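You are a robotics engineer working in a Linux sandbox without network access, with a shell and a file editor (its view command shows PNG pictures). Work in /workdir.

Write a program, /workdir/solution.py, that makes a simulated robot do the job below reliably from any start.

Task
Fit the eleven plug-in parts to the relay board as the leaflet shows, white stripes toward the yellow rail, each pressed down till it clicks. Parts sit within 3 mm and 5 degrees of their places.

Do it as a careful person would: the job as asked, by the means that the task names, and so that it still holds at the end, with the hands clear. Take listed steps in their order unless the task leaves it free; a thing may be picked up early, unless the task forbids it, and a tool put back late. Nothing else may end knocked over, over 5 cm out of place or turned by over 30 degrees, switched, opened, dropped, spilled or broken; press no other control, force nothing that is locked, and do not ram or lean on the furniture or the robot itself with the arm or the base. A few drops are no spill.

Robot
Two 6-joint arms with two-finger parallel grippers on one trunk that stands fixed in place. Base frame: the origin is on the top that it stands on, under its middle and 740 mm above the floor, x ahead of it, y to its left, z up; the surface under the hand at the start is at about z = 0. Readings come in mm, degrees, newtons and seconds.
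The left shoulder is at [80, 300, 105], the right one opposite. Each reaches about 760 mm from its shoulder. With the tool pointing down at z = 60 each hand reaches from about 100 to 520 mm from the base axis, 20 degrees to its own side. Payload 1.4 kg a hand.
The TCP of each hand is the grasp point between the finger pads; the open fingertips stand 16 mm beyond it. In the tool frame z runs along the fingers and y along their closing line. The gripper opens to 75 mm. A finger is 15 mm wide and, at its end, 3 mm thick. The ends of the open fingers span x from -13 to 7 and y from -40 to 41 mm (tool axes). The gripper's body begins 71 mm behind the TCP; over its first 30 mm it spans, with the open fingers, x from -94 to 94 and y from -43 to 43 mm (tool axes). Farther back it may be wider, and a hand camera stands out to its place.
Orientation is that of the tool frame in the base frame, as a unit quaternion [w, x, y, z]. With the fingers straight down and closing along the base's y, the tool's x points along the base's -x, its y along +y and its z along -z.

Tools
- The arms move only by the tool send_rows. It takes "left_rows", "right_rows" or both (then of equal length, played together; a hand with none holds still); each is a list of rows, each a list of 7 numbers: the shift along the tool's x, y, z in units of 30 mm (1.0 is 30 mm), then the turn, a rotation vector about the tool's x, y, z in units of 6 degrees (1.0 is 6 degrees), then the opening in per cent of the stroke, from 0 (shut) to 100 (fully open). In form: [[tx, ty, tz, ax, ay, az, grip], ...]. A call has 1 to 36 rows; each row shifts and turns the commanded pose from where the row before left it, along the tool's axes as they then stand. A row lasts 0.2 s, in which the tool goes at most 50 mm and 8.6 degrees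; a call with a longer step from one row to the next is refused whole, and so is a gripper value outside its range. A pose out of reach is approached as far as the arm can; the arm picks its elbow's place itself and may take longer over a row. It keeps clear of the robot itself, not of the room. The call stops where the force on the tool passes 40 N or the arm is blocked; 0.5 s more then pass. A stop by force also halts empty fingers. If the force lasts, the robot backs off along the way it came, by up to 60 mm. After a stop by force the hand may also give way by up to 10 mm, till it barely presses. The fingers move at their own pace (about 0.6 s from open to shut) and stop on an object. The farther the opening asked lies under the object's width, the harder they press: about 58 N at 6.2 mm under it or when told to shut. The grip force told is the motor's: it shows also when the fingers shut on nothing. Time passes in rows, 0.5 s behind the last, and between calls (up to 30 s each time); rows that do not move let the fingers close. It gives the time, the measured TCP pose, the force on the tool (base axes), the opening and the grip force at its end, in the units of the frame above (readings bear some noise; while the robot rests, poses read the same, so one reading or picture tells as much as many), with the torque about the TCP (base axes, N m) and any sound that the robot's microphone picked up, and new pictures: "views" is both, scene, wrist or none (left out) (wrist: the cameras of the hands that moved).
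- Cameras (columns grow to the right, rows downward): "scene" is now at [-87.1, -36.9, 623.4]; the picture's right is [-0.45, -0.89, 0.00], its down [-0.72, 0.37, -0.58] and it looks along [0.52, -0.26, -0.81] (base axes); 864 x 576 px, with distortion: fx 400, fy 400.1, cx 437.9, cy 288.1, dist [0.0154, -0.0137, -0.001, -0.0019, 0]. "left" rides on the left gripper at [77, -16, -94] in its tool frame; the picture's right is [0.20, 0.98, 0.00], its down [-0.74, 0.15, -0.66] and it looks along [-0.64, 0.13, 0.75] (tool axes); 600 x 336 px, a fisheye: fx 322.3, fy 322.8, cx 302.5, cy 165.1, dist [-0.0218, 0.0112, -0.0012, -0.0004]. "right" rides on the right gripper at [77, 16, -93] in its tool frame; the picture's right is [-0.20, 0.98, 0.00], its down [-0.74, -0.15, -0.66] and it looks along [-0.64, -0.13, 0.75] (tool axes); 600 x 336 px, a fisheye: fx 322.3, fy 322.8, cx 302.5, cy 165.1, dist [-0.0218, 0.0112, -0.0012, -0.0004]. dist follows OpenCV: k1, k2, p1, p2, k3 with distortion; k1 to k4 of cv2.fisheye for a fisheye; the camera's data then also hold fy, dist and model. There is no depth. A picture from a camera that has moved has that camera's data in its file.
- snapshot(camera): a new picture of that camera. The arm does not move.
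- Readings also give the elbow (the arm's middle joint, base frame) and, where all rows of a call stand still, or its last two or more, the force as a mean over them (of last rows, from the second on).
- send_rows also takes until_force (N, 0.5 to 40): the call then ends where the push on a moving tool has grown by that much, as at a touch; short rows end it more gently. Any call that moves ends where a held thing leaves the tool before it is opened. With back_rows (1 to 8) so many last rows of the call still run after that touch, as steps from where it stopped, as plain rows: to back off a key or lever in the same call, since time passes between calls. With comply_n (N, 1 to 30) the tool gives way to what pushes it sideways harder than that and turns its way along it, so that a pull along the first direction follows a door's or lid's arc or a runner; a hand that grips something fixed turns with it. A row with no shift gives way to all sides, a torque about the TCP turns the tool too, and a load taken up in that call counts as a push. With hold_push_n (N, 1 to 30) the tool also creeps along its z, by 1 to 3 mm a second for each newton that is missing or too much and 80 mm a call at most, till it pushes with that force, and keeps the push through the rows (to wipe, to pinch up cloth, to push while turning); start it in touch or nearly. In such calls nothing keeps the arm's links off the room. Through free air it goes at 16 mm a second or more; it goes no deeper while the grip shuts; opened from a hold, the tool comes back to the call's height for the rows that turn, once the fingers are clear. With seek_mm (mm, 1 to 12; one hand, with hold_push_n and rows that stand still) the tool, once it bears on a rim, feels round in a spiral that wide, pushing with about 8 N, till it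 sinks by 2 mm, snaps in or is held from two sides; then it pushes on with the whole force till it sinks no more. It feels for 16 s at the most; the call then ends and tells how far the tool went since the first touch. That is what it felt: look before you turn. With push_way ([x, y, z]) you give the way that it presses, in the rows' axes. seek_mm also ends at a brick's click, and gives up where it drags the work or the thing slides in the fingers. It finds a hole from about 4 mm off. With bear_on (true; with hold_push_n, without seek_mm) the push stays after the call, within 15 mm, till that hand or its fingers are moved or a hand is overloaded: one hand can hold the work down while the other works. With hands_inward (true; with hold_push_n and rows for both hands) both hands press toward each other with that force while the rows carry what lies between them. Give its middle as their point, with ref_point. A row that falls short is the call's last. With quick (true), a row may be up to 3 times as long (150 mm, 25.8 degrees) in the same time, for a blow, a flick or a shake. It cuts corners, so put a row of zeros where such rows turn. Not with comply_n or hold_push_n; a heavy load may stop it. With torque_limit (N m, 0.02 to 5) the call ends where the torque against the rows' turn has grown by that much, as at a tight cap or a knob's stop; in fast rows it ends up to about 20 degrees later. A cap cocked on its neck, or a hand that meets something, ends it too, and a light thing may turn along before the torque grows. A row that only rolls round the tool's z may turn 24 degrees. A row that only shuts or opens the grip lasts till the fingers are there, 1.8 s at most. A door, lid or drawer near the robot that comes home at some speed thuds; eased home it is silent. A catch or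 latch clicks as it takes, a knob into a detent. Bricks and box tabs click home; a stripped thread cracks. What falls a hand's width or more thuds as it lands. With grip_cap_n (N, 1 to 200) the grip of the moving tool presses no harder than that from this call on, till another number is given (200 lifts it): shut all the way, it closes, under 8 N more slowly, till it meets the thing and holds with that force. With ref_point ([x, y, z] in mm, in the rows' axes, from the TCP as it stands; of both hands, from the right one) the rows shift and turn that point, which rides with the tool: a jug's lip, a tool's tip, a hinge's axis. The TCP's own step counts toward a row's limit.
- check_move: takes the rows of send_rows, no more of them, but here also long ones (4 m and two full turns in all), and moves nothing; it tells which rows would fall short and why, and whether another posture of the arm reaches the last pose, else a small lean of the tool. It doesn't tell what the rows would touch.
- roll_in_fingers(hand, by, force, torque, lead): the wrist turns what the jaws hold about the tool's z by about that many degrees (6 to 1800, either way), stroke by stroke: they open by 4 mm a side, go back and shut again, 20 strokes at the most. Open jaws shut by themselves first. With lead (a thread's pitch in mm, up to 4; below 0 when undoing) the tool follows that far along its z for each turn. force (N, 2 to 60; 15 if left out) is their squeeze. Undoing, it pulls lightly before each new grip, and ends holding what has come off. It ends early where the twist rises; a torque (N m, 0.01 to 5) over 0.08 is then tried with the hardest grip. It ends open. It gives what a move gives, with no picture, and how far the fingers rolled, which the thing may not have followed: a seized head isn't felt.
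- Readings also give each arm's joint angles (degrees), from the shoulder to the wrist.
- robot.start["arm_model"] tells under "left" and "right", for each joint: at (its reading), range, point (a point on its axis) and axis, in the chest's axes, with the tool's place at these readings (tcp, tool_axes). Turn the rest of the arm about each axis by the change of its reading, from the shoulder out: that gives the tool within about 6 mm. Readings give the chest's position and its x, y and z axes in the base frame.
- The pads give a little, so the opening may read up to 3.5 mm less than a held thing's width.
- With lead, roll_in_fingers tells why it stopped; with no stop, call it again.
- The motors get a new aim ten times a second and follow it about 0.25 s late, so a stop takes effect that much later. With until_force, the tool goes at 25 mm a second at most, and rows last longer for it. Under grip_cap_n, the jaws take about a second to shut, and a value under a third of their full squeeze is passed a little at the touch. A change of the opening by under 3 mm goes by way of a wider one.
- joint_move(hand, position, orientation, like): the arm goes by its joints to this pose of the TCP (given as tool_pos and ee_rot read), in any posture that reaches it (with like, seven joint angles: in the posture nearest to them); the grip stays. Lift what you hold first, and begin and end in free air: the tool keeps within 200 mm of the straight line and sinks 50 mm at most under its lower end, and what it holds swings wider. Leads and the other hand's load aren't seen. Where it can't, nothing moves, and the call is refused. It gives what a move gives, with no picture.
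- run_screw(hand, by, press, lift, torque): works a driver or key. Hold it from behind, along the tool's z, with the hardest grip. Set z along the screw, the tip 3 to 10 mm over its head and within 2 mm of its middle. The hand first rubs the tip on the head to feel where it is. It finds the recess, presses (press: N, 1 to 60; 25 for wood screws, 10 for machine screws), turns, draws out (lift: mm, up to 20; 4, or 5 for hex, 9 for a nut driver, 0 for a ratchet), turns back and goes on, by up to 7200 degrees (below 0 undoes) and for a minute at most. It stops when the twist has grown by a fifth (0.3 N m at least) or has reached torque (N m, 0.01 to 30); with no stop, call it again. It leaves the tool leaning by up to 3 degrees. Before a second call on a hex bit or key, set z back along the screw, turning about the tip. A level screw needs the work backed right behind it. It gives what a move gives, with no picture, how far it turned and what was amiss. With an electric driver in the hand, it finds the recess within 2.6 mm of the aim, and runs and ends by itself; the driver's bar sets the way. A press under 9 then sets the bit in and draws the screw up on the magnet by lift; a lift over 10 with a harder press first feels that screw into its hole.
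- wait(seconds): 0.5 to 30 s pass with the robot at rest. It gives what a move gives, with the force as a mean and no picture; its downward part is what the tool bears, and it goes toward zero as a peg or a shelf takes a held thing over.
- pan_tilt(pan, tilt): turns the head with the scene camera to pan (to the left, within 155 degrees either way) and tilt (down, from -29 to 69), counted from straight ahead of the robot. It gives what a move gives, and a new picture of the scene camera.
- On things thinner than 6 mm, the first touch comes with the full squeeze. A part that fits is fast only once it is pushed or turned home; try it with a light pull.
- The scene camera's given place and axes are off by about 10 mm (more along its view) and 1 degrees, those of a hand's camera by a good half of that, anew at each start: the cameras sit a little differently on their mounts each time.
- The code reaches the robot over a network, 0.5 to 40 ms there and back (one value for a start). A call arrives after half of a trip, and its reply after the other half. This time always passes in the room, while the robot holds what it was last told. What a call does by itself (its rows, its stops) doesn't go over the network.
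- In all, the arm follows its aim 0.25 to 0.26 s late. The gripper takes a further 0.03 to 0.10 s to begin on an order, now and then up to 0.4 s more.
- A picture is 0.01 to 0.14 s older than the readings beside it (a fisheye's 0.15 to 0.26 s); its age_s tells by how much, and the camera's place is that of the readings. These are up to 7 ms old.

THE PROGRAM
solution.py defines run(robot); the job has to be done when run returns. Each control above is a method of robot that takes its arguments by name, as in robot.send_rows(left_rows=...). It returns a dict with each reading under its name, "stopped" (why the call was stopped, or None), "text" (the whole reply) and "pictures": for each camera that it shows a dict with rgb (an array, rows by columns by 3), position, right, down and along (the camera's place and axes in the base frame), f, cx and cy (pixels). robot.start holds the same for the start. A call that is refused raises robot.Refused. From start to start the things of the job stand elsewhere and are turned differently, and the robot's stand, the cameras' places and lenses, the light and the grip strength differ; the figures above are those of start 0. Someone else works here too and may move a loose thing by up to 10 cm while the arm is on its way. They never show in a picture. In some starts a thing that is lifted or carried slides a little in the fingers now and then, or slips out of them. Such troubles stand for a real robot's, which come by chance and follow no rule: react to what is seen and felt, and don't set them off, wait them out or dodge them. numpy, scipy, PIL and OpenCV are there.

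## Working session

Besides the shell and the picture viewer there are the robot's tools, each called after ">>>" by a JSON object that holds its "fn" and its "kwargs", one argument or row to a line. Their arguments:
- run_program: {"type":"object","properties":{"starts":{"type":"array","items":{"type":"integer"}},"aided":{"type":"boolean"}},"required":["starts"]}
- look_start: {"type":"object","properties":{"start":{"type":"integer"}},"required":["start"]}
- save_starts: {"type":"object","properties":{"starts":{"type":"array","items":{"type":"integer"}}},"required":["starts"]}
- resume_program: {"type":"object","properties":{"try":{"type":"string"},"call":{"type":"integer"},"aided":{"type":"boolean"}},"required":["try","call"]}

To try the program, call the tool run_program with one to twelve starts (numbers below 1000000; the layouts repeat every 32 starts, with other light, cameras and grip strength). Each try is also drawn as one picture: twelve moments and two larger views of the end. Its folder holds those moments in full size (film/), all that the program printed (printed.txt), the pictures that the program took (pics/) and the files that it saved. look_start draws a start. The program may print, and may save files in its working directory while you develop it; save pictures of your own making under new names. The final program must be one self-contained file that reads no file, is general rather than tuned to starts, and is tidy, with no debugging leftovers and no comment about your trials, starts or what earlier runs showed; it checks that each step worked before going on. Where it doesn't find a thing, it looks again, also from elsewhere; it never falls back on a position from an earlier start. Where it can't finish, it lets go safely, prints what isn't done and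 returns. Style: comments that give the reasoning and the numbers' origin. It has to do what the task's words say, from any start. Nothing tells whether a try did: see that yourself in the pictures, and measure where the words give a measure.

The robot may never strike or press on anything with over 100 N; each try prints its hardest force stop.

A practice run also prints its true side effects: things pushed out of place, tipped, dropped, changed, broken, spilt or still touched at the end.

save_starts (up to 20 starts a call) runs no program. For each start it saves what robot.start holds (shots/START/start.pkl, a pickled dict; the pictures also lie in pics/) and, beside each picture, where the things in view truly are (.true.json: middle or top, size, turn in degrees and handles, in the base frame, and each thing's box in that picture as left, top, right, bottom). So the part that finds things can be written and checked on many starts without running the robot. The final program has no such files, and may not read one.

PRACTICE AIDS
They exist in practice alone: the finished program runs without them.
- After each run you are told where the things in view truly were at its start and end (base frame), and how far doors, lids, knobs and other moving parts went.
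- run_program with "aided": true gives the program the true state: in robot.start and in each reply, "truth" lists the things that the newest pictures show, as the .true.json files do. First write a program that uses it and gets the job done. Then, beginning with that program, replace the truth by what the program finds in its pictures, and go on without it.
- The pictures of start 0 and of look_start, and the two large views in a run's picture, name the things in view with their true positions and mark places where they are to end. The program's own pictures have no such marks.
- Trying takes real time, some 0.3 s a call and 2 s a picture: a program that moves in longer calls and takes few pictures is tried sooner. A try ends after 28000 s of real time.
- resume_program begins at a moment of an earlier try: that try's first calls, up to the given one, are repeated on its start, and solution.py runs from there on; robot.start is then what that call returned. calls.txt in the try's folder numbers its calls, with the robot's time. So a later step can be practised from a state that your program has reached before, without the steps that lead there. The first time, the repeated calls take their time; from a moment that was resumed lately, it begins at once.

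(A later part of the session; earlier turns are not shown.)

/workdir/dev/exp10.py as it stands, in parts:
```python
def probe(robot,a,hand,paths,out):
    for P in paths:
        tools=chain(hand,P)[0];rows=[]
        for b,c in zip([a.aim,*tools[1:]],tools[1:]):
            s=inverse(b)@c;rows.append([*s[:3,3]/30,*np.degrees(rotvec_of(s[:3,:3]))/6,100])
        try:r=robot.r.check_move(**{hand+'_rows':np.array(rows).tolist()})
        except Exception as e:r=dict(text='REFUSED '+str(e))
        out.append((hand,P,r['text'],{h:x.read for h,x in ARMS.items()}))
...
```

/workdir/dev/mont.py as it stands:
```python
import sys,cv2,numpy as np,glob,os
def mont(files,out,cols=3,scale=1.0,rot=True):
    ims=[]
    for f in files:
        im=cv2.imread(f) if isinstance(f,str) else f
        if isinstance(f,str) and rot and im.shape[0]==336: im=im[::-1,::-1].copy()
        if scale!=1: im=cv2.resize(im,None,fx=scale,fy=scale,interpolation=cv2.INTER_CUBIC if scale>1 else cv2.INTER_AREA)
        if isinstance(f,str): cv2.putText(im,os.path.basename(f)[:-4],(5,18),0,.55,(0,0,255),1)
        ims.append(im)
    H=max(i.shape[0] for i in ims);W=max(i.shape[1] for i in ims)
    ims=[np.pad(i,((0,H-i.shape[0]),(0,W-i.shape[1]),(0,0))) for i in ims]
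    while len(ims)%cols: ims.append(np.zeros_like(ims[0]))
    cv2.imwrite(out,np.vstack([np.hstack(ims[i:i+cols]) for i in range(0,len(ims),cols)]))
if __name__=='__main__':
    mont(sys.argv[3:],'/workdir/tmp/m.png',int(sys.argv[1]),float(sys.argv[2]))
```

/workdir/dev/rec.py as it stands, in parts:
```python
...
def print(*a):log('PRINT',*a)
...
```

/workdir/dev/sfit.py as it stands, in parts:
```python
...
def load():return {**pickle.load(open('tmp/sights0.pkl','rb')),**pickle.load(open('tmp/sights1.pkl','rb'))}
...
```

```bash
cd /workdir; cat src/74_plan.py src/78_hands.py
```

```text
# ------------------------------------------------------------------- planning a part's way

class Plan:
    """The cheapest way of a part into its seat, if need be by way of bare places on the bench,
    where it is set down to be taken anew or by the other hand."""

    REGRASP = 3.0       # what one more setting down costs, next to the costs of `hold_costs`
    PLAY = 3.0          # the least room between an open finger and the part

    def __init__(self, cell, kind, seats, without=()):
        self.cell, self.kind, self.seats, self.grasps = cell, kind, seats, grasps_on(kind)
        self.rooms = {arm: cell.room(arm, without, alone=True) for arm in cell.arms.values()}
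        self.seating = {arm: np.where(self.grasps.seating, self.holding(arm, seats).min(0), np.inf)
                        for arm in self.rooms}

    def holding(self, arm, frames):
        """Costs of holding the part in each of these poses (rows) by each grasp (columns)."""
        return hold_costs(self.rooms[arm], frames[:, None] @ self.grasps.frames, self.grasps.widths, self.PLAY)

    def stops(self):
        """Poses in which the part can be set down, the cost of going on from each, and for each
        arm the cost of bringing it there, and on, by each grasp."""
        kind, frames, risks = self.kind, [], []
        # A fuse cannot stand on its blades, and a part on its top gains nothing.
        ways = [way for way in kind.lying[:5] if kind.striped or abs(way[2, 0]) < 0.1 and way[2, 2] < 0.5]
        for place, way, heading in itertools.product(self.cell.bare_places(), ways, range(0, 360, 15)):
            axes = about_z(heading) @ way
            middle, lowest = axes @ kind.shape.middle, (kind.shape.hull @ axes[2]).min()
            frames.append(pose(axes, place - (*middle[:2], lowest)))
            risks.append(self.REGRASP + (way[2, 2] < 0.5))
        frames = np.array(frames).reshape(-1, 4, 4)
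        holds = {arm: self.holding(arm, frames) for arm in self.rooms}
        onward = self.seating
        for _ in range(3):
            values = risks + np.min([(holds[arm] + self.grasps.costs + onward[arm]).min(1) for arm in holds], 0)
            onward = {arm: np.minimum(self.seating[arm], (holds[arm] + values[:, None]).min(0, initial=np.inf))
                      for arm in holds}
        return frames, values, onward

    def picks(self, part, penalty):
        """The arms and grasps to take the part with, and their costs, cheapest first."""
        here = {arm: self.holding(arm, part.pose[None])[0] + self.grasps.costs + penalty(arm) for arm in self.rooms}
        costs = {arm: here[arm] + self.seating[arm] for arm in here}
        # A way by a bare place costs 7 or so at the least; it need not be planned if it cannot win.
        if min(cost.min() for cost in costs.values()) > 7:
            costs = {arm: here[arm] + self.stops[2][arm] for arm in here}
        return sorted(((cost[index], arm, index) for arm, cost in costs.items()
                       for index in np.flatnonzero(cost < np.inf)), key=lambda entry: entry[0])

    def destinations(self, arm, load, may_seat=True):
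        """Where a part, held as it is, can go: (is a seat, pose), the best first."""
        def costs(frames):
            return hold_costs(self.rooms[arm], frames @ inverse(load.in_tool), load.width, self.PLAY - 1)

        seating = costs(self.seats) if may_seat else np.full(len(self.seats), np.inf)
        for index in np.argsort(seating):
            if seating[index] < 6:
                yield True, self.seats[index]
        frames, values, _ = self.stops
        staging = costs(frames) + np.minimum(values, 100)
        for index in np.argsort(staging)[:20]:
            if staging[index] < np.inf:
                yield False, frames[index]

# ------------------------------------------------------------------------ handling parts

def in_axes(frame, information):
    """An information matrix that is given in a frame's axes, in those of the base."""
    axes = np.kron(np.eye(2), frame[:3, :3])
    return axes @ information @ axes.T


class Hands(Inventory):
    """Takes parts up and sets them down. Each step is aimed from a picture taken just before."""

    def approach(self, arm, target):
        """A slow straight move that ends at a touch. Gives how far it stayed short, in mm. The
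        joints' friction alone can stop it once, so only a try that gains nothing is a touch."""
        way = unit((target - arm.tool)[:3, 3])
        for _ in range(4):
            before = arm.tool
            arm.slide(target, 10, rest=1, until_force=13)
            short, gained = (target - arm.tool)[:3, 3] @ way, (arm.tool - before)[:3, 3] @ way
            if short < 1.2:
                return 0.0
            if gained < 0.7 and (arm.reply["stopped"] or arm.force @ way < -5):
                break
        arm.relax()
        return short

    def leave(self, arm, without=()):
        """Draw the hand out from between things."""
        room = self.room(arm, without)
        for distance in (40, 20):
            end = way_out(room, arm.tool, arm.width, arm.load, distance)
            if end is not None:
                return arm.slide(end, 14, rest=1)
        return arm.slide(shifted(arm.tool, -30 * arm.tool[:3, 2]), 10, rest=1)

    def recheck(self, picture, part):
        """Fit a part anew in a close picture. If it is not as it was, it becomes a spot again."""
        bodies = self.bodies([part])
        crop = Crop(picture, part.middle, part.kind.colour, bodies)
        moved = crop.likeliest(part.kind, part.pose, grid_in((-12, -12, 0), (12, 12, 0), 2), UP, (-6, 0, 6), part.middle)
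        guess = max((Guess(part.kind, start, part.resting, [crop], bodies, part.prior(2.5, 3, 1.2, 0.7))
                     for start in (part.pose, moved)), key=lambda guess: guess.filled + 1.5 * guess.fit.share)
        if guess.fit.share < 0.3 or guess.filled + 1.5 * guess.fit.share < 1.2:
            self.lose(part)
            self.notice(picture)
            raise Setback(f"the {part.kind.name} is not where it was")
        self.notice(picture, sure=part)
        return guess.pose

    def lose(self, part, shift=0.0):
        """The part has to be looked at again before anything more is done with it."""
        if part in self.parts:
            self.parts.remove(part)
        self.spots.append(Spot(part.kind.colour, part.middle + shift, 500))

    def reach_for(self, arm, part, tool, opening):
        """Bring the fingers to a pose at a part, aimed anew from 40 mm away. Gives the part's
        pose in the tool frame."""
        hover = way_out(self.room(arm, [part], alone=True), tool, opening)
        if hover is None:
            raise Setback("no straight way to the part")
        self.go(arm, arm.postures_for(hover), opening)
        way, grasp = hover[:3, 3] - tool[:3, 3], inverse(part.pose) @ tool
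        seen = self.recheck(self.snap(arm), part)
        tool = within_reach(arm, seen @ grasp)
        arm.slide(within_reach(arm, shifted(tool, 0.7 * way)), rest=1)
        short = self.approach(arm, tool)
        if short > 4:
            self.leave(arm, [part])
            self.lose(part)
            raise Setback(f"the fingers met something {short:.0f} mm early")
        arm.settle(shifted(tool, (short and short + 0.7) * unit(way)), 1.2)
        return inverse(arm.tool) @ seen

    def pick(self, arm, part, grasp, width, rough=False):
        """Take a part by a grasp (the tool's pose in the part's frame) and lift it."""
        room, tool = self.room(arm, [part], alone=True), part.pose @ grasp
        # Open as wide as leaves the fingers as far from other things as from the part.
        plays = np.array([8, 6, 4.5, 3, 2, 1.5])
        free = [room.gaps(arm.postures_for(tool[None]), width + 2 * play)[0] for play in plays]
        free = [gap[:-1].min() if gap[-1] > min(free[-1][-1], 1.5) - 0.3 else -1 for gap in free]
        opening = min(width + 2 * plays[np.argmax(np.minimum(free, plays))], STROKE)
        in_tool = self.reach_for(arm, part, tool, opening)
        arm.send([], opening=0, rest=1, grip_cap_n=25 if rough else 200)
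        # The pads give by up to 3.5 mm.
        if not (arm.width > 4 if rough else width - 4.5 < arm.width < width + 2.5):
            felt = arm.width
            arm.send([], opening=opening, rest=1)
            self.leave(arm, [part])
            self.lose(part)
            raise Setback(f"the fingers closed to {felt:.1f} mm, not {width:.1f}")
        self.parts.remove(part)
        arm.load = Load(part.kind, in_tool if rough else squared_up(in_tool, grasp), arm.width + 1 if rough else width)
        self.leave(arm)
        self.check_grip(arm)

    def sight_load(self, picture, load):
        """Find how the part now sits in the fingers. It can slide between the pads and turn about
        their closing line, but hardly in other ways. False if it is not made out."""
        kind, tool = load.kind, picture.tool
        expected, pivot = tool @ load.in_tool, apply(tool, (0, 0, 8))
        bodies = self.bodies()
        crop = Crop(picture, apply(expected, kind.shape.middle), kind.colour, bodies)
        slides = grid_in((-10, 0, -8), (10, 0, 12), 2) @ tool[:3, :3].T
        slid = crop.likeliest(kind, expected, slides, tool[:3, 1], range(-40, 41, 5), pivot)
        kept, moved = (Guess(kind, start, False, [crop], bodies, in_axes(tool, stiffness([s, 0.5, s], [1, 2 * s, 1])))
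                       for start, s in ((expected, 1.0), (slid, 3)))
        # The farther it would have slid, the more clearly that has to show.
        due = 1.04 + 0.004 * angle_of(inverse(expected) @ moved.pose) + 0.01 * np.linalg.norm(moved.middle - kept.middle)
        guess = moved if moved.merit > due * kept.merit and moved.fit.share > kept.fit.share - 0.02 else kept
        load.in_tool = inverse(tool) @ guess.pose
        return guess.fit.share > 0.25 and guess.filled + guess.fit.share > 0.75

    def look_at_load(self, arm):
        """A picture in which the load has been found anew."""
        self.check_grip(arm)
        picture = self.snap(arm)
        if abs(arm.width - arm.load.width + 1) > 3.5 or not self.sight_load(picture, arm.load):
            raise Setback(f"the {arm.load.kind.name} sits amiss in the fingers")
        return picture

    def set_down(self, arm, frame):
        """Set the load down in a pose, and see how it has come to rest."""
        load = arm.load
        hover = way_out(self.room(arm, alone=True), frame @ inverse(load.in_tool), load.width, load)
        if hover is None:
            raise Setback("no straight way down")
        self.go(arm, arm.postures_for(hover))
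        picture = self.look_at_load(arm)
        self.notice(picture, [load.body(picture.tool)])
        tool = frame @ inverse(load.in_tool)
        if hold_costs(self.room(arm), shifted(tool, 1.5 * UP)[None], load.width, 1)[0] == np.inf:
            raise Setback("the part cannot be set down as it now sits")
        arm.slide(shifted(tool, 7 * UP), 14, rest=1)
        part = self.lower_and_release(arm, tool)
        flat = laid_flat(load.kind, part.pose, self.ground)
        if flat is not None:
            part.pose, part.resting = flat, True
        part.pose = self.recheck(self.snap(arm), part)

    def lower_and_release(self, arm, tool):
        """Lower the load till it bears on the bench, and let go of it."""
        load = arm.load
        self.approach(arm, shifted(tool, -6 * UP))
        self.check_grip(arm)
        part = Thing(load.kind, load.kind.shape, arm.tool @ load.in_tool, False, 1.5)
        arm.load = None
        arm.send([], opening=load.width + 12, rest=1)
        self.leave(arm)
        self.parts.append(part)
        return part

    def put_aside(self, arm):
        """Set the load down on a bare place just as it hangs in the fingers."""
        load, room = arm.load, self.room(arm, alone=True)
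        # The fingers may also be brought nearer to upright, by turning about their closing line.
        axes = np.array([about_z(heading) @ turn(share * rotvec_of(turn_between(arm.tool[:3, 2], -UP))) @ arm.tool[:3, :3]
                         for share in (0, 0.3, 0.6, 1) for heading in range(0, 360, 15)])
        lowest = np.vstack([load.spheres, finger_spheres(load.width + 12)])
        heights = -(axes[:, 2] @ lowest[:, :3].T - lowest[:, 3]).min(1)
        tools = np.array([[pose(rotation, place + (height + 0.5) * UP) for rotation, height in zip(axes, heights)]
                          for place in self.bare_places()]).reshape(-1, len(axes), 4, 4)
        costs = hold_costs(room, tools, load.width, 6) + np.repeat([0, 3, 5, 6], 24)
        costs += np.linalg.norm(tools[..., :3, 3] - self.fitter.base, axis=-1) / 200
        for index in np.argsort(costs.ravel())[:30]:
            tool = tools.reshape(-1, 4, 4)[index]
            hover = way_out(room, tool, load.width, load) if costs.flat[index] < np.inf else None
            if hover is not None and self.can_go(arm, arm.postures_for(hover)):
                self.go(arm, arm.postures_for(hover))
                return self.lose(self.lower_and_release(arm, tool))
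        raise Setback("no place to put the part")

    def drag(self, arm, part, tool, shift):
        """Draw a part along the bench: the fingertips grip better on it than it does on the bench."""
        raised = shifted(tool, 3 * UP)
        self.reach_for(arm, part, raised, 0.0)
        start, tip = shifted(arm.tool, -3 * UP), (0, 0, FINGERTIP)
        shares = np.r_[0, 0, 0, np.linspace(0, 1, int(np.linalg.norm(shift) / 3))]
        arm.bear([shifted(start, share * shift) for share in shares], [-4 * UP + 2 * unit(shift) * (share > 0) for share in shares], tip)
        gone = (arm.tool - start)[:3, 3] * [1, 1, 0]
        self.leave(arm, [part])
        self.lose(part, gone)


def within_reach(arm, tool):
    """The pose itself, or one up to 6 mm nearer to the arm's base if that is needed."""
    inward = unit((arm.base - tool[:3, 3]) * [1, 1, 0])
    for distance in np.arange(0, 6.1, 0.5):
        if arm.spare(arm.postures_for(shifted(tool, distance * inward))) > 0.5:
            return shifted(tool, distance * inward)
    raise Setback("the part is out of reach")
```

```bash
cd /workdir; cat src/82_job.py; cat dev/exp10.py; cat dev/rec.py
```

```text
# ------------------------------------------------------------------------------- the job

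class Job(Hands):
    """Fits the parts one by one, in the leaflet's order."""

    def __init__(self, robot):
        super().__init__(robot)
        # Grasps that were tried to no avail, by kind: the arm, and the tool's pose.
        self.failures = collections.defaultdict(list)

    def prepare(self):
        """Find the fixtures, calibrate the arm that has the board, and spot the parts."""
        pictures = self.robot.start["pictures"]
        picture = self.develop(pictures["scene"])
        for hand, arm in self.arms.items():
            self.sight_fingers(self.develop(pictures[hand], arm))
        for heading in (0, -35, 35, -70, 70, None):
            if self.find_fixtures(picture):
                break
            if heading is None:
                raise Setback("the board or the leaflet is not to be seen")
            picture = self.overlook(400 * about_z(heading)[:, 0])
        self.look_round()
        self.make_ready(self.fitter)
        self.board.doubt = 1.0
        for block in self.look_round():
            self.look_down(self.fitter, block.middle)

    def make_ready(self, arm):
        if arm not in self.calibrated:
            self.calibrate(arm, 7 if arm is self.fitter else 5)
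            self.calibrated.add(arm)

    # ---- finding

    def known(self, kind):
        """A part of this kind whose pose is known, after looking at the spots of its colour."""
        for _ in range(8):
            parts = [part for part in self.parts if part.kind is kind]
            spots = [spot for spot in self.spots if spot.colour == kind.colour]
            if parts or not spots:
                break
            self.examine(min(spots, key=lambda spot: np.linalg.norm(spot.middle - self.fitter.tool[:3, 3])))
        return parts[0] if parts else None

    def examine(self, spot):
        for arm in sorted(self.arms.values(), key=lambda arm: arm is not self.nearest_arm(spot.middle)):
            if np.linalg.norm(spot.middle - arm.base) < 800:
                self.make_ready(arm)
                part = self.inspect(spot, arm)
                if part or not self.seen_unclearly:
                    return part
        self.forget_spots(spot.colour, spot.middle)
        return None

    def find(self, kind):
        """A part of this kind. Failing that, look round with the head, and then with the hands at
        all that the head cannot see to be bare bench."""
        part = self.known(kind)
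        if not part:
            self.look_round()
            part = self.known(kind)
        hidden = BENCH_GRID[self.on_bench(BENCH_GRID) & ~self.clear_now]
        while not part and len(hidden) > 12:
            crowd = [len(near) for near in KDTree(hidden).query_ball_point(hidden, 90)]
            point = hidden[np.argmax(crowd)]
            arm = self.nearest_arm(point)
            self.make_ready(arm)
            picture = self.look_down(arm, point)
            distances = np.linalg.norm(hidden - point, axis=1)
            looked_at = np.array([distance < 60 or distance < 130 and bool(picture and self.unhidden(picture, other + 12 * UP))
                                  for other, distance in zip(hidden, distances)])
            hidden, part = hidden[~looked_at], self.known(kind)
        if not part:
            raise Missing(f"no {kind.name} is to be found")
        return part

    # ---- bringing a part to its socket

    def seats(self, name, kind):
        seat = self.board.pose @ seat_of(name, kind)[0]
        return np.array([seat] if kind.striped else [seat, seat @ pose(about_z(180))])

    def shunned(self, arm, kind, tools):
        """A cost for grasps that are like ones that have failed."""
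        costs = np.zeros(len(tools))
        for hand, tool in self.failures[kind]:
            turned = np.abs(tools[:, :3, :3] - tool[:3, :3]).sum((1, 2))
            costs += (hand is arm) * 4 * np.exp(-turned / 1.5) * (np.linalg.norm(tools[:, :3, 3] - tool[:3, 3], axis=1) < 50)
        return costs

    def advance(self, name, part):
        """One step with a part: into its socket, or to where that is easier."""
        kind = part.kind
        for spot in [spot for spot in self.spots if np.linalg.norm(spot.middle - part.middle) < 75]:
            if spot in self.spots:
                self.examine(spot)
        if part not in self.parts:
            return
        plan = Plan(self, kind, self.seats(name, kind), [part])
        tools = part.pose @ plan.grasps.frames
        picks = plan.picks(part, lambda arm: self.shunned(arm, kind, tools) + (arm is not self.fitter))
        for _, arm, index in picks[:25]:
            if self.can_reach(arm, plan.rooms[arm], tools[index], plan.grasps.widths[index] + 6):
                self.failures[kind].append((arm, tools[index]))
                self.pick(arm, part, plan.grasps.frames[index], plan.grasps.widths[index])
                return self.deliver(arm, name, plan, plan.grasps.seating[index])
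        return self.shift_roughly(part, plan.rooms)

    def can_reach(self, arm, room, tool, opening):
        hover = way_out(room, tool, opening)
        if hover is not None and self.can_go(arm, arm.postures_for(hover), opening):
            self.make_ready(arm)
            return True
        return False

    def shift_roughly(self, part, rooms):
        """Fetch or drag a part that no proper grasp can take where it lies."""
        kind, options = part.kind, []
        for arm, room in rooms.items():
            found = rough_grasps(room, part)
            shunned = self.shunned(arm, kind, np.array([tool for _, tool, _ in found]).reshape(-1, 4, 4))
            options += [(cost + extra, arm, tool, width, None) for (cost, tool, width), extra in zip(found, shunned)]
            for rank, shift in enumerate(drag_shifts(room, part)[:12:3]):
                tools = np.array(drag_touches(room, part, shift)).reshape(-1, 4, 4)
                costs = 5 + rank / 2 + np.arange(len(tools)) / 40 + self.shunned(arm, kind, tools)
                options += [(cost, arm, tool, 0.0, shift) for cost, tool in zip(costs, tools)]
        for _, arm, tool, width, shift in sorted(options, key=lambda option: option[0])[:150]:
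            if self.can_reach(arm, rooms[arm], tool, width and width + 3):
                self.failures[kind].append((arm, tool))
                if shift is not None:
                    return self.drag(arm, part, tool, shift)
                self.pick(arm, part, inverse(part.pose) @ tool, width, rough=True)
                return self.put_aside(arm)
        self.lose(part)
        raise Setback(f"no way to get at the {kind.name}")

    def deliver(self, arm, name, plan, may_seat):
        load = arm.load
        self.look_at_load(arm)
        for is_seat, frame in plan.destinations(arm, load, may_seat):
            tool = frame @ inverse(load.in_tool)
            hover = shifted(tool, 32 * UP) if is_seat else way_out(plan.rooms[arm], tool, load.width, load)
            if hover is not None and self.can_go(arm, arm.postures_for(hover)):
                if not is_seat:
                    return self.set_down(arm, frame)
                self.go(arm, arm.postures_for(hover))
                return self.insert(arm, name, inverse(self.board.pose) @ frame)
        raise Setback(f"the {load.kind.name} cannot go anywhere as it is held")

    # ---- plugging in

    def aim(self, arm, seat):
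        """The tool's pose when the load is home, from one picture of both load and socket."""
        picture = self.look_at_load(arm)
        others = [*self.bodies([self.board]), arm.load.body(picture.tool)]
        fit = Fit([picture], BOARD, self.board.pose, stiffness(2.5, 0.8), (8, 5, 3, 2, 2), others,
                  pivot=apply(self.board.pose, seat[:3, 3]))
        target = (fit.pose if fit.share > 0.3 else self.board.pose) @ seat @ inverse(arm.load.in_tool)
        if hold_costs(self.room(arm), shifted(target, 2 * UP)[None], arm.load.width, 0.5)[0] == np.inf:
            raise Setback(f"the {arm.load.kind.name} cannot be seated as it now sits")
        return target

    def insert(self, arm, name, seat):
        """Plug the load into its socket, from above it, till it clicks."""
        load = arm.load
        arm.slide(shifted(self.aim(arm, seat), 19 * UP), rest=1)
        for _ in range(3):
            target = self.aim(arm, seat)
            arm.slide(shifted(target, 16 * UP), rest=1)
            arm.settle(shifted(target, 13 * UP), 1.0)
            arm.slide(shifted(target, 9 * UP), 2, rest=1)
            if self.push_home(arm, target):
                break
            arm.slide(shifted(target, 20 * UP), 6, rest=1)
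        else:
            self.leave(arm)
            raise Setback(f"the {load.kind.name} does not go into {name}")
        arm.load = None
        arm.send([], opening=load.width + 7, rest=1)
        self.leave(arm)
        self.fitted[name] = Thing(load.kind, load.kind.shape, self.board.pose @ seat, doubt=0.5)

    def push_home(self, arm, target):
        """Let the pins feel for their slots, then press harder and harder. True at the click."""
        pins, arm.sounds = arm.load.in_tool[:3, 3], ""
        start = shifted(target, 7 * UP)
        arm.bear([start], [-3 * UP], pins, rest=2)
        for sideways in (1.6, 2.4, 3.2):
            # Against the friction of pins and joints, 2.4 N move the part about 3 mm.
            angles = np.radians(np.arange(30, 361, 30))
            circle = np.c_[sideways * np.cos(angles), sideways * np.sin(angles), np.full(12, -3)]
            arm.bear([start] * 13, [*circle, -3 * UP], pins)
            self.check_grip(arm)
            here = arm.tool
            for force in (7, 12, 17, 22, 27):
                if "snap" in arm.sounds:
                    break
                before = arm.tool[2, 3]
                arm.bear([shifted(here, (target[2, 3] + 1 - here[2, 3]) * UP)], [-force * UP], pins)
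                # Pins that stand on the socket's floor are not forced.
                if force >= 12 and arm.tool[2, 3] > max(before - 1, target[2, 3] + 5):
                    break
            if "snap" in arm.sounds:
                return True
        return False

    # ---- the whole

    def tidy_hands(self):
        """After a setback, nothing stays in the fingers."""
        for arm in self.arms.values():
            for _ in range(3):
                if arm.load:
                    try:
                        self.check_grip(arm)
                        self.put_aside(arm)
                    except Setback as setback:
                        print(f"setback: {setback}")

    def fit(self, name, kind):
        for _ in range(16):
            try:
                self.advance(name, self.find(kind))
            except Missing:
                raise
            except Setback as setback:
                print(f"setback at {name}: {setback}")
                self.tidy_hands()
            if name in self.fitted:
                self.failures[kind].clear()
                return
        raise Setback(f"the {kind.name} could not be fitted")

    def work(self):
        self.prepare()
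        for step in STEPS:
            for name, kind in step.items():
                try:
                    self.fit(name, KINDS[kind])
                except Setback as setback:
                    print(f"{name} is not done: {setback}")
        for arm in self.arms.values():
            if not arm.parked:
                self.park(arm)


def run(robot):
    Job(robot).work()
def probe(robot,a,hand,paths,out):
    for P in paths:
        tools=chain(hand,P)[0];rows=[]
        for b,c in zip([a.aim,*tools[1:]],tools[1:]):
            s=inverse(b)@c;rows.append([*s[:3,3]/30,*np.degrees(rotvec_of(s[:3,:3]))/6,100])
        try:r=robot.r.check_move(**{hand+'_rows':np.array(rows).tolist()})
        except Exception as e:r=dict(text='REFUSED '+str(e))
        out.append((hand,P,r['text'],{h:x.read for h,x in ARMS.items()}))
ARMS={}
def run(robot):
    robot=Rec(robot);c=Job(robot);ARMS.update(c.arms);rng=np.random.default_rng(0)
    tr=robot.start['truth'];lf=[t for t in tr if t['name']=='leaflet'][0]['centre']
    mode={642:'touch',597:'body',591:'other'}[int(round(lf[0]))]
    try:
      c.prepare();R,L=c.arms['right'],c.arms['left']
      if mode=='touch':
        checkpoint(c);out=[]
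        c.parts=[];place=np.array([330,-440,0.]);hd=heading_of(place-R.base)
        for spin,pitch,tilt,w in [(0,0,0,46),(0,30,0,46),(0,45,0,46),(0,45,0,75),(0,45,0,25),(0,45,0,0),(0,55,0,46),(0,65,0,46),(0,75,0,46),(0,75,0,0),(0,37,0,46),
                (90,45,0,46),(90,60,0,46),(90,75,0,46),(90,75,0,0),(90,75,0,75),(-90,60,0,46),(-90,75,0,46),(45,45,0,46),(45,60,0,46),(-45,45,0,46),(-45,60,0,46),(45,75,0,20),(-45,75,0,20),(22,50,0,20),(-22,50,0,20),(115,60,0,20),(-115,60,0,20),(0,-35,0,20),(0,-45,0,20)]:
            T=pose(about_z(hd)@attitude(pitch,tilt,spin),place+(pitch<0)*unit(R.base-place)*60);sp=np.vstack([finger_spheres(w),palm_spheres('right')])
            low=(apply(T,sp[:,:3])[:,2]-sp[:,3]).min();T=shifted(T,-low*UP)
            if R.spare(R.postures_for(T))<2 or R.spare(R.postures_for(shifted(T,60*UP)))<2:log('skip',spin,pitch);continue
            try:c.go(R,R.postures_for(shifted(T,70*UP)),w)
            except Setback as e:log('nogo',spin,pitch,e);continue
            R.slide(shifted(T,35*UP),rest=1)
            short=c.approach(R,shifted(T,-20*UP));C=[x for x in stream_calls()][-2]
            R.come_to_rest();t=R.tool;lows=apply(t,sp[:,:3])[:,2]-sp[:,3]
            log('touch',spin,pitch,w,'low %.1f'%lows.min(),sp[lows.argmin()],'h %.1f'%t[2,3],'down in tool',(-t[2,:3]*100),'F',C[3]['right_ft_force'],C[3]['right_moment'])
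            out.append((w,t,C[3]['right_ft_force'],C[3]['right_moment']))
            R.slide(shifted(T,70*UP),rest=1)
        pickle.dump(out,open('touch.pkl','wb'))
      elif mode=='body':
        out=[]
        for a,hand in ((R,'right'),(L,'left')):
            m=1 if hand=='right' else -1
            c.go(a,np.array([0,-10,80,50,0,0.]),75);paths=[]
            while len(paths)<(500 if hand=='right' else 150):
                p=rng.uniform([-148,-88,30,-88,-88,-118],[148,90,175,88,88,118]);T,J,_=chain(hand,p)
                pts=np.vstack([J[2:],T[None,:3,3],apply(T,[[88,0,-107]])])
                if T[2,3]<10 or T[2,2]>-.2 or pts[:,2].min()<10:continue
                if np.linalg.norm(pts[:,:2]-[-20,0],axis=1).min()>170 and (p[1]>-45 or rng.random()<.8):continue
                paths.append(np.linspace(a.read,p,36))
            probe(robot,a,hand,paths,out);c.park(a)
        pickle.dump(out,open('probe.pkl','wb'))
      else:
        out=[]
        c.go(R,np.array([20,0,80,60,0,0.]),75)
        for lp in (PARKED['left'],[40,-25,110,55,0,0],[95,-25,110,55,0,0]):
            L.swing([np.array(lp,float)],rest=2);paths=[]
            while len(paths)<170:
                p=rng.uniform([30,0,30,-20,-60,-118],[110,80,120,88,60,118]);T,J,_=chain('right',p)
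                if not(10<T[2,3]<200) or T[2,2]>-.3 or T[1,3]<120:continue
                paths.append(np.linspace(R.read,p,36))
            probe(robot,R,'right',paths,out)
        pickle.dump(out,open('probe.pkl','wb'))
    except Exception:log(traceback.format_exc());builtins.print('CRASH')
def stream_calls():
    f=open('calls.pkl','rb')
    while True:
        try:yield pickle.load(f)
        except EOFError:return
# ---- dev harness
import pickle, time, traceback, builtins, os, io
np.set_printoptions(precision=1,suppress=True,linewidth=200)
def log(*a):
    with open('log.txt','a') as f: builtins.print(*a,file=f)
K57=np.array([1,1,1,57.3,57.3,57.3])
class Rec:
    def __init__(s,robot): s.r=robot;s.start=robot.start;s.Refused=robot.Refused;s.n=0;s.truth=robot.start.get('truth');s.clock=0;s.npic=0;s.verbose=False
    def __getattr__(s,n):
        f=getattr(s.r,n)
        def g(**k):
            r=f(**k);s.n+=1;s.clock=r.get('clock',s.clock)
            with open('calls.pkl','ab') as fh:pickle.dump((s.n,n,k,{q:v for q,v in r.items() if q not in('pictures','truth')}),fh)
            if r.get('truth'):s.truth=r['truth']
            odd={q:v for q,v in r.items() if not q.startswith(('left','right','taken','stopped in','the right tool','the left tool','stops so','chest','head','clock','text','pictures','truth')) and v is not None}
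            if odd and odd!={'heard':'snap'} and 'as much as was asked' not in str(odd):log('   !',s.n,{q:str(v)[15:95] if q=='stopped' else v for q,v in odd.items()})
            return r
        return g
_develop=Cell.develop
def develop(self,data,arm=None):
    p=_develop(self,data,arm);R=self.robot;R.npic+=1;p.no=R.npic;os.makedirs('p',exist_ok=True)
    d=dict(raw=p.raw,camera=p.camera,told=p.told,pose=p.pose,size=p.size,fisheye=p.fisheye,focal=p.focal,centre=p.centre,distortion=p.distortion,width=arm.width if arm else 0,
        tint=self.tints.get(p.camera),truth=R.truth,call=R.n,board=self.board and self.board.pose,by=[f.name for f in traceback.extract_stack()[-5:-1]],
        things=[(t.kind if isinstance(t.kind,str) else t.kind.name,t.pose) for t in (*self.kitting,*self.parts,*self.fitted.values(),*[self.leaflet]*bool(self.leaflet))],**{k:getattr(p,k) for k in('read','causes','tool') if hasattr(p,k)})
    pickle.dump(d,open(f'p/{p.no}.pkl','wb'));return p
Cell.develop=develop
def note(p,*a):
    with open('notes.pkl','ab') as f:pickle.dump((p.no,p.pose,getattr(p,'tool',None),*a),f)
class Pk(pickle.Pickler):
    def persistent_id(s,o):
        if isinstance(o,Rec):return ('robot',)
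        if isinstance(o,type) and globals().get(o.__name__) is o:return('g',o.__name__)
        if isinstance(o,Kind):return('kind',o.name)
        if isinstance(o,Shape):
            for n in('BOARD','LEAFLET','KITTING_BLOCK'):
                if globals()[n] is o:return('g',n)
            for k in KINDS.values():
                if k.shape is o:return('shape',k.name)
def checkpoint(cell,**extra):
    R=cell.robot;Pk(open(f'state{R.n}.pkl','wb')).dump((cell,extra))
def restore(robot,path):
    class U(pickle.Unpickler):
        def persistent_load(s,i):return robot if i[0]=='robot' else globals()[i[1]] if i[0]=='g' else KINDS[i[1]] if i[0]=='kind' else KINDS[i[1]].shape
    return U(open('/workdir/runs/'+path,'rb')).load()
def wrap(cls,name,after):
    old=getattr(cls,name)
    def new(self,*a,**k):
        try:r=old(self,*a,**k)
        except Setback as e:log(' X',self.robot.n,self.robot.npic,name,e,*GS[-1:]);raise
        after(self,r,*a,**k);return r
    setattr(cls,name,new)
def near_truth(self,kind,p):
    ts=[t for t in self.robot.truth or [] if kind.name.split()[-1] in t['name'] and np.linalg.norm(p-t['centre'])<30]
    return min(ts,key=lambda t:np.linalg.norm(p-t['centre'])) if ts else None
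FAM=[(335,-300,-90),(335,-200,-90),(449.1,-187.4,-45),(378.3,-187.4,-45),(378.3,-116.7,-45),(378.3,-258.1,-45)]
def gauge(self):
    f=min(FAM,key=lambda f:np.linalg.norm(self.board.pose[:2,3]-f[:2]));return self.board.pose@inverse(pose(about_z(f[2]),(*f[:2],0)))
def told(self,kind,T):
    T=inverse(gauge(self))@T;m=apply(T,kind.shape.middle);t=near_truth(self,kind,m)
    return f"{kind.name} {m} yaw {heading_of(T[:,0]):.0f} tilt {np.degrees(np.arccos(np.clip(T[2,2],-1,1))):.0f}"+(f" | true {t['name'][:9]} {t['centre']} {t['yaw']} {t['tilt']}" if t else '')
wrap(Cell,'calibrate',lambda s,r,a,n:log('calibrated',a.hand,r,'pic',s.robot.npic,np.round(s.survey.strains[-r:]),s.survey.stands[a.hand]*K57,a.errors[0]))
wrap(Inventory,'inspect',lambda s,r,sp,*a:log('inspect',s.robot.npic,sp.colour,sp.middle,'->',r and told(s,r.kind,r.pose)))
wrap(Hands,'recheck',lambda s,r,p,part:(log('  recheck',p.no,twist_between(part.pose,r,part.middle)*K57,GS[-1],told(s,part.kind,r)),note(p,'part',part.kind.name,r)))
wrap(Hands,'approach',lambda s,r,a,t:r>0 and log('  approach',s.robot.n,'short %.1f'%r,(a.tool-t)[:3,3]))
wrap(Hands,'pick',lambda s,r,a,part,g,w,rough=False:log('  picked',s.robot.n,a.hand,'rough'*rough,'width %.1f of %.1f'%(a.width,w),apply(g,(0,0,16)),g[:3,2]))
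wrap(Hands,'drag',lambda s,r,a,part,t,sh:log('  dragged',s.robot.n,a.hand,sh,t[:3,2],t[:3,0],a.read))
wrap(Hands,'put_aside',lambda s,r,a:log('  aside',s.robot.n,s.spots[-1].middle))
wrap(Hands,'set_down',lambda s,r,a,f:log('  set down',s.robot.n))
wrap(Inventory,'look_round',lambda s,r:log('look round',s.robot.npic,*['%s(%d,%d)'%(q.colour[:3],*q.middle[:2]) for q in s.spots],len(s.kitting),len(r)))
_ph=Job.push_home
def push_home(self,arm,target):
    tr=[];ob=Arm.bear
    def bear(a,T,F,*x,**k):
        r=ob(a,T,F,*x,**k);tr.append('%s%.0f:%.1f'%('o'*(len(F)>1),-F[-1][2],a.tool[2,3]-target[2,3])+('!' if 'snap' in a.reply.get('heard','') else ''));return r
    Arm.bear=bear
    try:r=_ph(self,arm,target)
    finally:Arm.bear=ob
    log('  push',self.robot.n,arm.load.kind.name,r,*tr,'end',twist_between(target,arm.tool,(target@arm.load.in_tool)[:3,3])*K57,'F',arm.force,'z',target[:3,2]);return r
Job.push_home=push_home
_fit=Job.fit
def fit(self,name,kind):
    log('==',name,'call',self.robot.n,'pic',self.robot.npic,'t %.0f cpu %.0f'%(self.robot.clock,time.process_time()));checkpoint(self);_fit(self,name,kind)
Job.fit=fit
def print(*a):log('PRINT',*a)
_run=run
def run(robot):
    try:_run(Rec(robot))
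    except Exception:log(traceback.format_exc());builtins.print('CRASH')
    log('== end cpu %.0f'%time.process_time())
_sl=Hands.sight_load
def sight_load(self,p,load):
    b=load.in_tool;r=_sl(self,p,load);log('  load',p.no,r,twist_between(b,load.in_tool,np.array([0,0,8.]))*K57,*GS[-2:]);note(p,'load',load.kind.name,p.tool@load.in_tool);return r
Hands.sight_load=sight_load
GS=[]
_Gi=Guess.__init__
def Gi(s,*a,**k):
    _Gi(s,*a,**k)
    if len(a)>5:GS.append('%.2f/%.2f/%.0f'%(s.filled,s.fit.share,s.merit))
Guess.__init__=Gi
```

```bash
cd /workdir; export OMP_NUM_THREADS=1 OPENBLAS_NUM_THREADS=1; cat dev/dv.py; python3 - <<'E'
import pickle,collections,re
for f in ('017_start5','017_start1'):
    d=pickle.load(open(f'runs/{f}/probe.pkl','rb'))
    print(len(d))
    for e in d[:6]:print(e[0],e[1][-1].round(),repr(e[2][:900]))
    c=collections.Counter(re.sub(r'[-\d.]+','#',l)[:140] for e in d for l in e[2].split('\n'))
    for k,v in c.most_common(25):print(v,k)
E
```

```text
import os,sys,pickle,json,glob,time
os.environ['OMP_NUM_THREADS']='1';os.environ['OPENBLAS_NUM_THREADS']='1'
sys.path.insert(0,'/workdir/dev');os.chdir('/workdir')
from lib import *
import lib
from mont import mont
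np.set_printoptions(precision=2,suppress=True,linewidth=200)
def shot(s): return pickle.load(open(f'/workdir/shots/{s}/start.pkl','rb'))
def truth(s):
    seen={}
    for c in ['scene','right','left']:
        for th in json.load(open(f'/workdir/shots/{s}/pics/000_{c}.true.json'))['things']: seen.setdefault((th['name'],tuple(th['centre'])),th)
    return list(seen.values())
def show(P,pts=(),sc=2,crop=None,gamma=.8):
    im=P.rgb;o=np.zeros(2)
    if crop is not None:
        c,r=crop;o=np.round(c).astype(int)-r
        im=np.pad(im,((2*r,2*r),(2*r,2*r),(0,0)))[max(0,o[1]+2*r):max(0,o[1]+4*r),max(0,o[0]+2*r):max(0,o[0]+4*r)]
        if im.shape[:2]!=(2*r,2*r): im=np.zeros((2*r,2*r,3),np.float32)
    im=cv2.resize(im[:,:,::-1],None,fx=sc,fy=sc,interpolation=cv2.INTER_CUBIC)
    im=np.clip((np.maximum(im,0)/255.)**gamma*255,0,255).astype(np.uint8)
    for uv,col in zip(pts,[(0,0,255),(255,0,255),(0,255,255),(255,255,0)]*9):
        for u in np.reshape(uv,(-1,2))-o:
            if np.abs(u).max()<5000:cv2.circle(im,(int((u[0]+.5)*sc*16-8),int((u[1]+.5)*sc*16-8)),12,col,-1,cv2.LINE_AA,4)
    return im
def outline(P,S,T,others=()):
    e=Edges(P,S,T,others);return P.project(apply(T,e.local))
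def label(im,t,y=14): 
    cv2.putText(im,str(t),(3,y),0,.45,(0,0,0),3);cv2.putText(im,str(t),(3,y),0,.45,(255,255,255),1);return im
def rec(run): return pickle.load(open(f'/workdir/runs/{run}/rec.pkl','rb'))
def pic(d,tints=None):
    P=Picture.__new__(Picture);P.__dict__.update(d);P.fingers=[];P.weighed=False
    if P.camera!='scene':P.finger_shape=finger_shape(round(P.width,1));P.fingers=[(P.finger_shape,P.tool)]
    if tints:P.balance(tints[P.camera])
    return P
class Stub:
    def __init__(s,start):s.start=start;s.truth=None
def cell_of(D):
    c=Cell(Stub(D['start']))
    for h in c.arms:c.arms[h].errors=D['errors'][h].copy()
    c.survey.mounts={k:v.copy() for k,v in D['mounts'].items()};c.tints=D['tints']
    c.board=Thing('board',BOARD,D['board'],doubt=2);c.leaflet=Thing('l',LEAFLET,D['leaflet'],doubt=5);c.wall=D['wall']
    return c
RUNS8=[f'008_start{s}' for s in(1,2,6,18,21,31)]
def part_views(runs=RUNS8):
    out=[]
    for run in runs:
        D=rec(run)
        for i,p in enumerate(D['pics']):
            if isinstance(p['tag'],tuple):
                P=pic(p,D['tints']);P.run=run;P.i=i;P.t=p['tag'][1];P.c=np.array(P.t['centre']);out.append(P)
    return out
NAME={'plug-in buzzer':'buzzer','three-way terminal block':'3-way terminal block','four-way terminal block':'4-way terminal block','six-way terminal block':'6-way terminal block'}
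def kind_of(t):return KINDS[NAME.get(t['name'],t['name'])]
def kinds_like(k):return [q for q in KINDS.values() if q.colour==k.colour]
def wire(P,k,T):
    S=k.shape;pts=apply(T,S.edge_points);d=np.linalg.norm(pts-P.eye,axis=1)
    return P.project(pts[cast([(S,T)],P.eye,unit(pts-P.eye))[0]>d-.5])
def stream(path):
    f=open(path,'rb')
    while True:
        try:yield pickle.load(f)
        except EOFError:return
def calls(run):return {c[0]:c[1:] for c in stream(f'/workdir/runs/{run}/calls.pkl')}
def notes(run):return list(stream(f'/workdir/runs/{run}/notes.pkl'))
def P_(run,no):
    d=pickle.load(open(f'/workdir/runs/{run}/p/{no}.pkl','rb'));P=pic(d);P.balance(d['tint'] if d['tint'] is not None else log_chroma(BENCH_COLOUR));return P
def shapeof(n):return {'kitting block':KITTING_BLOCK,'leaflet':LEAFLET,'board':BOARD}.get(n) or KINDS[n].shape
def load_state(path):
    class U(pickle.Unpickler):
        def persistent_load(s,i):return None if i[0]=='robot' else getattr(lib,i[1]) if i[0]=='g' else KINDS[i[1]] if i[0]=='kind' else KINDS[i[1]].shape
        def find_class(s,m,n):return getattr(lib,n) if hasattr(lib,n) and not m.startswith(('numpy','collections','builtins')) else super().find_class(m,n)
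    return U(open('/workdir/runs/'+path.replace('_','_start',1),'rb')).load()
650
right [133.  -6. 140.  -0.   5.  67.] "right hand would fall short: row 22, 23, 24, 25, 26, 27, 28, 29, 30, 31, 32, 33, 34, 35 (row 22: the arm would meet the robot's body; short by 6.0 mm and 1.0 degrees; another posture of the arm reaches the last pose)"
right [113.   3.  80.  87. -32. -75.] "right hand would fall short: row 30, 31, 32, 33, 34, 35 (row 30: the arm would meet the robot's body; short by 5.0 mm and 1.0 degrees; no clear posture reaches the last pose from here)"
right [111.  -4. 162.  47.  73. -88.] "right hand would fall short: row 34, 35 (row 34: the arm would meet the robot's body; short by 7.0 mm and 7.0 degrees; no clear posture reaches the last pose from here; it does with the tool turned by [-9.0, 26.0, -12.0] degrees about the base axes)"
right [ 83.  -2.  91.  66. -73.  49.] "right hand would fall short: row 33, 34, 35 (row 33: the arm would meet the robot's body; short by 11.0 mm and 3.0 degrees; no clear posture reaches the last pose from here)"
right [ 33. -20. 112.  85. -13.  81.] 'every row is in reach'
right [ 98.  28.  66.  76. -11.  65.] 'every row is in reach'
307 every row is in reach
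22 right hand would fall short: row #, #, #, #, # (row #: the arm would meet the robot's body; short by # mm and # degrees; no clear posture re
21 right hand would fall short: row #, #, # (row #: the arm would meet the robot's body; short by # mm and # degrees; no clear posture reaches 
17 right hand would fall short: row # (row #: the arm would meet the robot's body; short by # mm and # degrees; no clear posture reaches the la
16 right hand would fall short: row #, #, #, #, #, # (row #: the arm would meet the robot's body; short by # mm and # degrees; no clear posture
15 right hand would fall short: row #, # (row #: the arm would meet the robot's body; short by # mm and # degrees; no clear posture reaches the
15 right hand would fall short: row #, #, #, # (row #: the arm would meet the robot's body; short by # mm and # degrees; no clear posture reach
14 right hand would fall short: row #, #, #, #, #, #, #, #, # (row #: the arm would meet the robot's body; short by # mm and # degrees; no clea
12 right hand would fall short: row #, #, #, #, #, #, # (row #: the arm would meet the robot's body; short by # mm and # degrees; no clear post
11 right hand would fall short: row #, #, #, #, #, #, #, #, #, #, #, # (row #: the arm would meet the robot's body; short by # mm and # degrees
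10 right hand would fall short: row #, #, #, #, #, #, #, # (row #: the arm would meet the robot's body; short by # mm and # degrees; no clear p
10 left hand would fall short: row #, #, # (row #: the arm would meet the robot's body; short by # mm and # degrees; no clear posture reaches t
9 right hand would fall short: row #, #, #, #, #, #, #, #, #, #, #, #, # (row #: the arm would meet the robot's body; short by # mm and # degr
8 right hand would fall short: row #, #, #, #, #, #, #, #, #, # (row #: the arm would meet the robot's body; short by # mm and # degrees; no c
8 right hand would fall short: row #, #, #, #, #, #, #, #, #, #, # (row #: the arm would meet the robot's body; short by # mm and # degrees; n
7 left hand would fall short: row # (row #: the arm would meet the robot's body; short by # mm and # degrees; no clear posture reaches the las
7 left hand would fall short: row #, #, #, #, #, #, #, #, #, #, #, # (row #: the arm would meet the robot's body; short by # mm and # degrees;
6 right hand would fall short: row #, #, #, #, #, #, #, #, #, #, #, #, #, # (row #: the arm would meet the robot's body; short by # mm and # d
6 right hand would fall short: row #, #, #, #, #, #, #, #, #, # (row #: the arm would meet the other arm; short by # mm and # degrees; no clea
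6 right hand would fall short: row #, #, #, #, #, #, #, # (row #: the arm would meet the other arm; short by # mm and # degrees; no clear post
6 left hand would fall short: row #, # (row #: the arm would meet the robot's body; short by # mm and # degrees; no clear posture reaches the 
6 left hand would fall short: row #, #, #, #, #, #, #, #, #, # (row #: the arm would meet the robot's body; short by # mm and # degrees; anoth
6 left hand would fall short: row #, #, #, # (row #: the arm would meet the robot's body; short by # mm and # degrees; no clear posture reache
6 left hand would fall short: row #, #, #, #, #, # (row #: the arm would meet the robot's body; short by # mm and # degrees; no clear posture 
5 right hand would fall short: row #, #, #, #, #, #, #, #, # (row #: the arm would meet the other arm; short by # mm and # degrees; no clear p
510
right [95. 45. 56. 25. 38. 30.] 'right hand would fall short: row 32, 33, 34, 35 (row 32: the arm would meet the other arm; short by 7.0 mm and 0.0 degrees; no clear posture reaches the last pose from here)'
right [107.  30.  80.  44.  42. -84.] "right hand would fall short: row 35 (row 35: the arm would meet the robot's body; short by 4.0 mm and 1.0 degrees; no clear posture reaches the last pose from here; it does with the tool turned by [-12.0, 2.0, -8.0] degrees about the base axes)"
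right [84. 25. 94. 30.  1. 68.] 'every row is in reach'
right [64. 47. 41. 81. 22. 76.] 'right hand would fall short: row 32, 33, 34, 35 (row 32: the arm would meet the other arm; short by 8.0 mm and 1.0 degrees; no clear posture reaches the last pose from here; it does with the tool turned by [12.0, 8.0, 5.0] degrees about the base axes)'
right [ 90.  35.  83.  -6.  27. -52.] 'right hand would fall short: row 33, 34, 35 (row 33: the arm would meet the other arm; short by 12.0 mm and 2.0 degrees; no clear posture reaches the last pose from here; it does with the tool turned by [-3.0, 13.0, 27.0] degrees about the base axes)'
right [  96.   47.   73.    8.  -51. -114.] 'right hand would fall short: row 26, 27, 28, 29, 30, 31, 32, 33, 34, 35 (row 26: the arm would meet the other arm; short by 15.0 mm and 3.0 degrees; no clear posture reaches the last pose from here; it does with the tool turned by [7.0, 13.0, -2.0] degrees about the base axes)'
238 every row is in reach
26 right hand would fall short: row #, #, #, # (row #: the arm would meet the other arm; short by # mm and # degrees; no clear posture reaches 
24 right hand would fall short: row #, #, #, #, #, #, #, # (row #: the arm would meet the other arm; short by # mm and # degrees; no clear post
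19 right hand would fall short: row #, #, # (row #: the arm would meet the other arm; short by # mm and # degrees; no clear posture reaches the
19 right hand would fall short: row #, #, #, #, #, #, # (row #: the arm would meet the other arm; short by # mm and # degrees; no clear posture
18 right hand would fall short: row #, #, #, #, #, #, #, #, #, # (row #: the arm would meet the other arm; short by # mm and # degrees; no clea
18 right hand would fall short: row #, #, #, #, # (row #: the arm would meet the other arm; short by # mm and # degrees; no clear posture reach
17 right hand would fall short: row #, #, #, #, #, #, #, #, # (row #: the arm would meet the other arm; short by # mm and # degrees; no clear p
15 right hand would fall short: row #, # (row #: the arm would meet the other arm; short by # mm and # degrees; no clear posture reaches the la
13 right hand would fall short: row #, #, #, #, #, # (row #: the arm would meet the other arm; short by # mm and # degrees; no clear posture re
13 right hand would fall short: row #, #, #, #, #, #, #, #, #, #, #, # (row #: the arm would meet the other arm; short by # mm and # degrees; n
12 right hand would fall short: row #, # (row #: the arm would meet the robot's body; short by # mm and # degrees; no clear posture reaches the
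10 right hand would fall short: row #, #, #, #, #, #, #, #, #, #, # (row #: the arm would meet the other arm; short by # mm and # degrees; no c
10 right hand would fall short: row # (row #: the arm would meet the other arm; short by # mm and # degrees; no clear posture reaches the last 
9 right hand would fall short: row #, #, #, #, #, #, #, #, #, #, #, #, # (row #: the arm would meet the other arm; short by # mm and # degrees
8 right hand would fall short: row #, #, #, #, #, #, #, #, #, #, #, #, #, # (row #: the arm would meet the other arm; short by # mm and # degr
7 right hand would fall short: row # (row #: the arm would meet the robot's body; short by # mm and # degrees; no clear posture reaches the la
4 right hand would fall short: row #, #, #, #, #, #, #, #, #, #, #, #, #, #, # (row #: the arm would meet the other arm; short by # mm and # d
4 right hand would fall short: row #, #, #, # (row #: the arm would meet the robot's body; short by # mm and # degrees; no clear posture reach
3 right hand would fall short: row #, #, #, #, #, #, #, #, #, # (row #: the arm would meet the other arm; short by # mm and # degrees; another
3 right hand would fall short: row #, #, #, #, #, #, #, #, # (row #: the arm would meet the other arm; short by # mm and # degrees; another po
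2 right hand would fall short: row #, #, #, #, # (row #: the arm would meet the other arm; short by # mm and # degrees; another posture of the
2 right hand would fall short: row #, #, #, #, #, #, # (row #: the arm would meet the other arm; short by # mm and # degrees; another posture 
2 right hand would fall short: row #, #, # (row #: the arm would meet the robot's body; short by # mm and # degrees; no clear posture reaches 
2 right hand would fall short: row #, #, #, #, #, #, #, #, # (row #: the arm would meet the robot's body; short by # mm and # degrees; no clea
```

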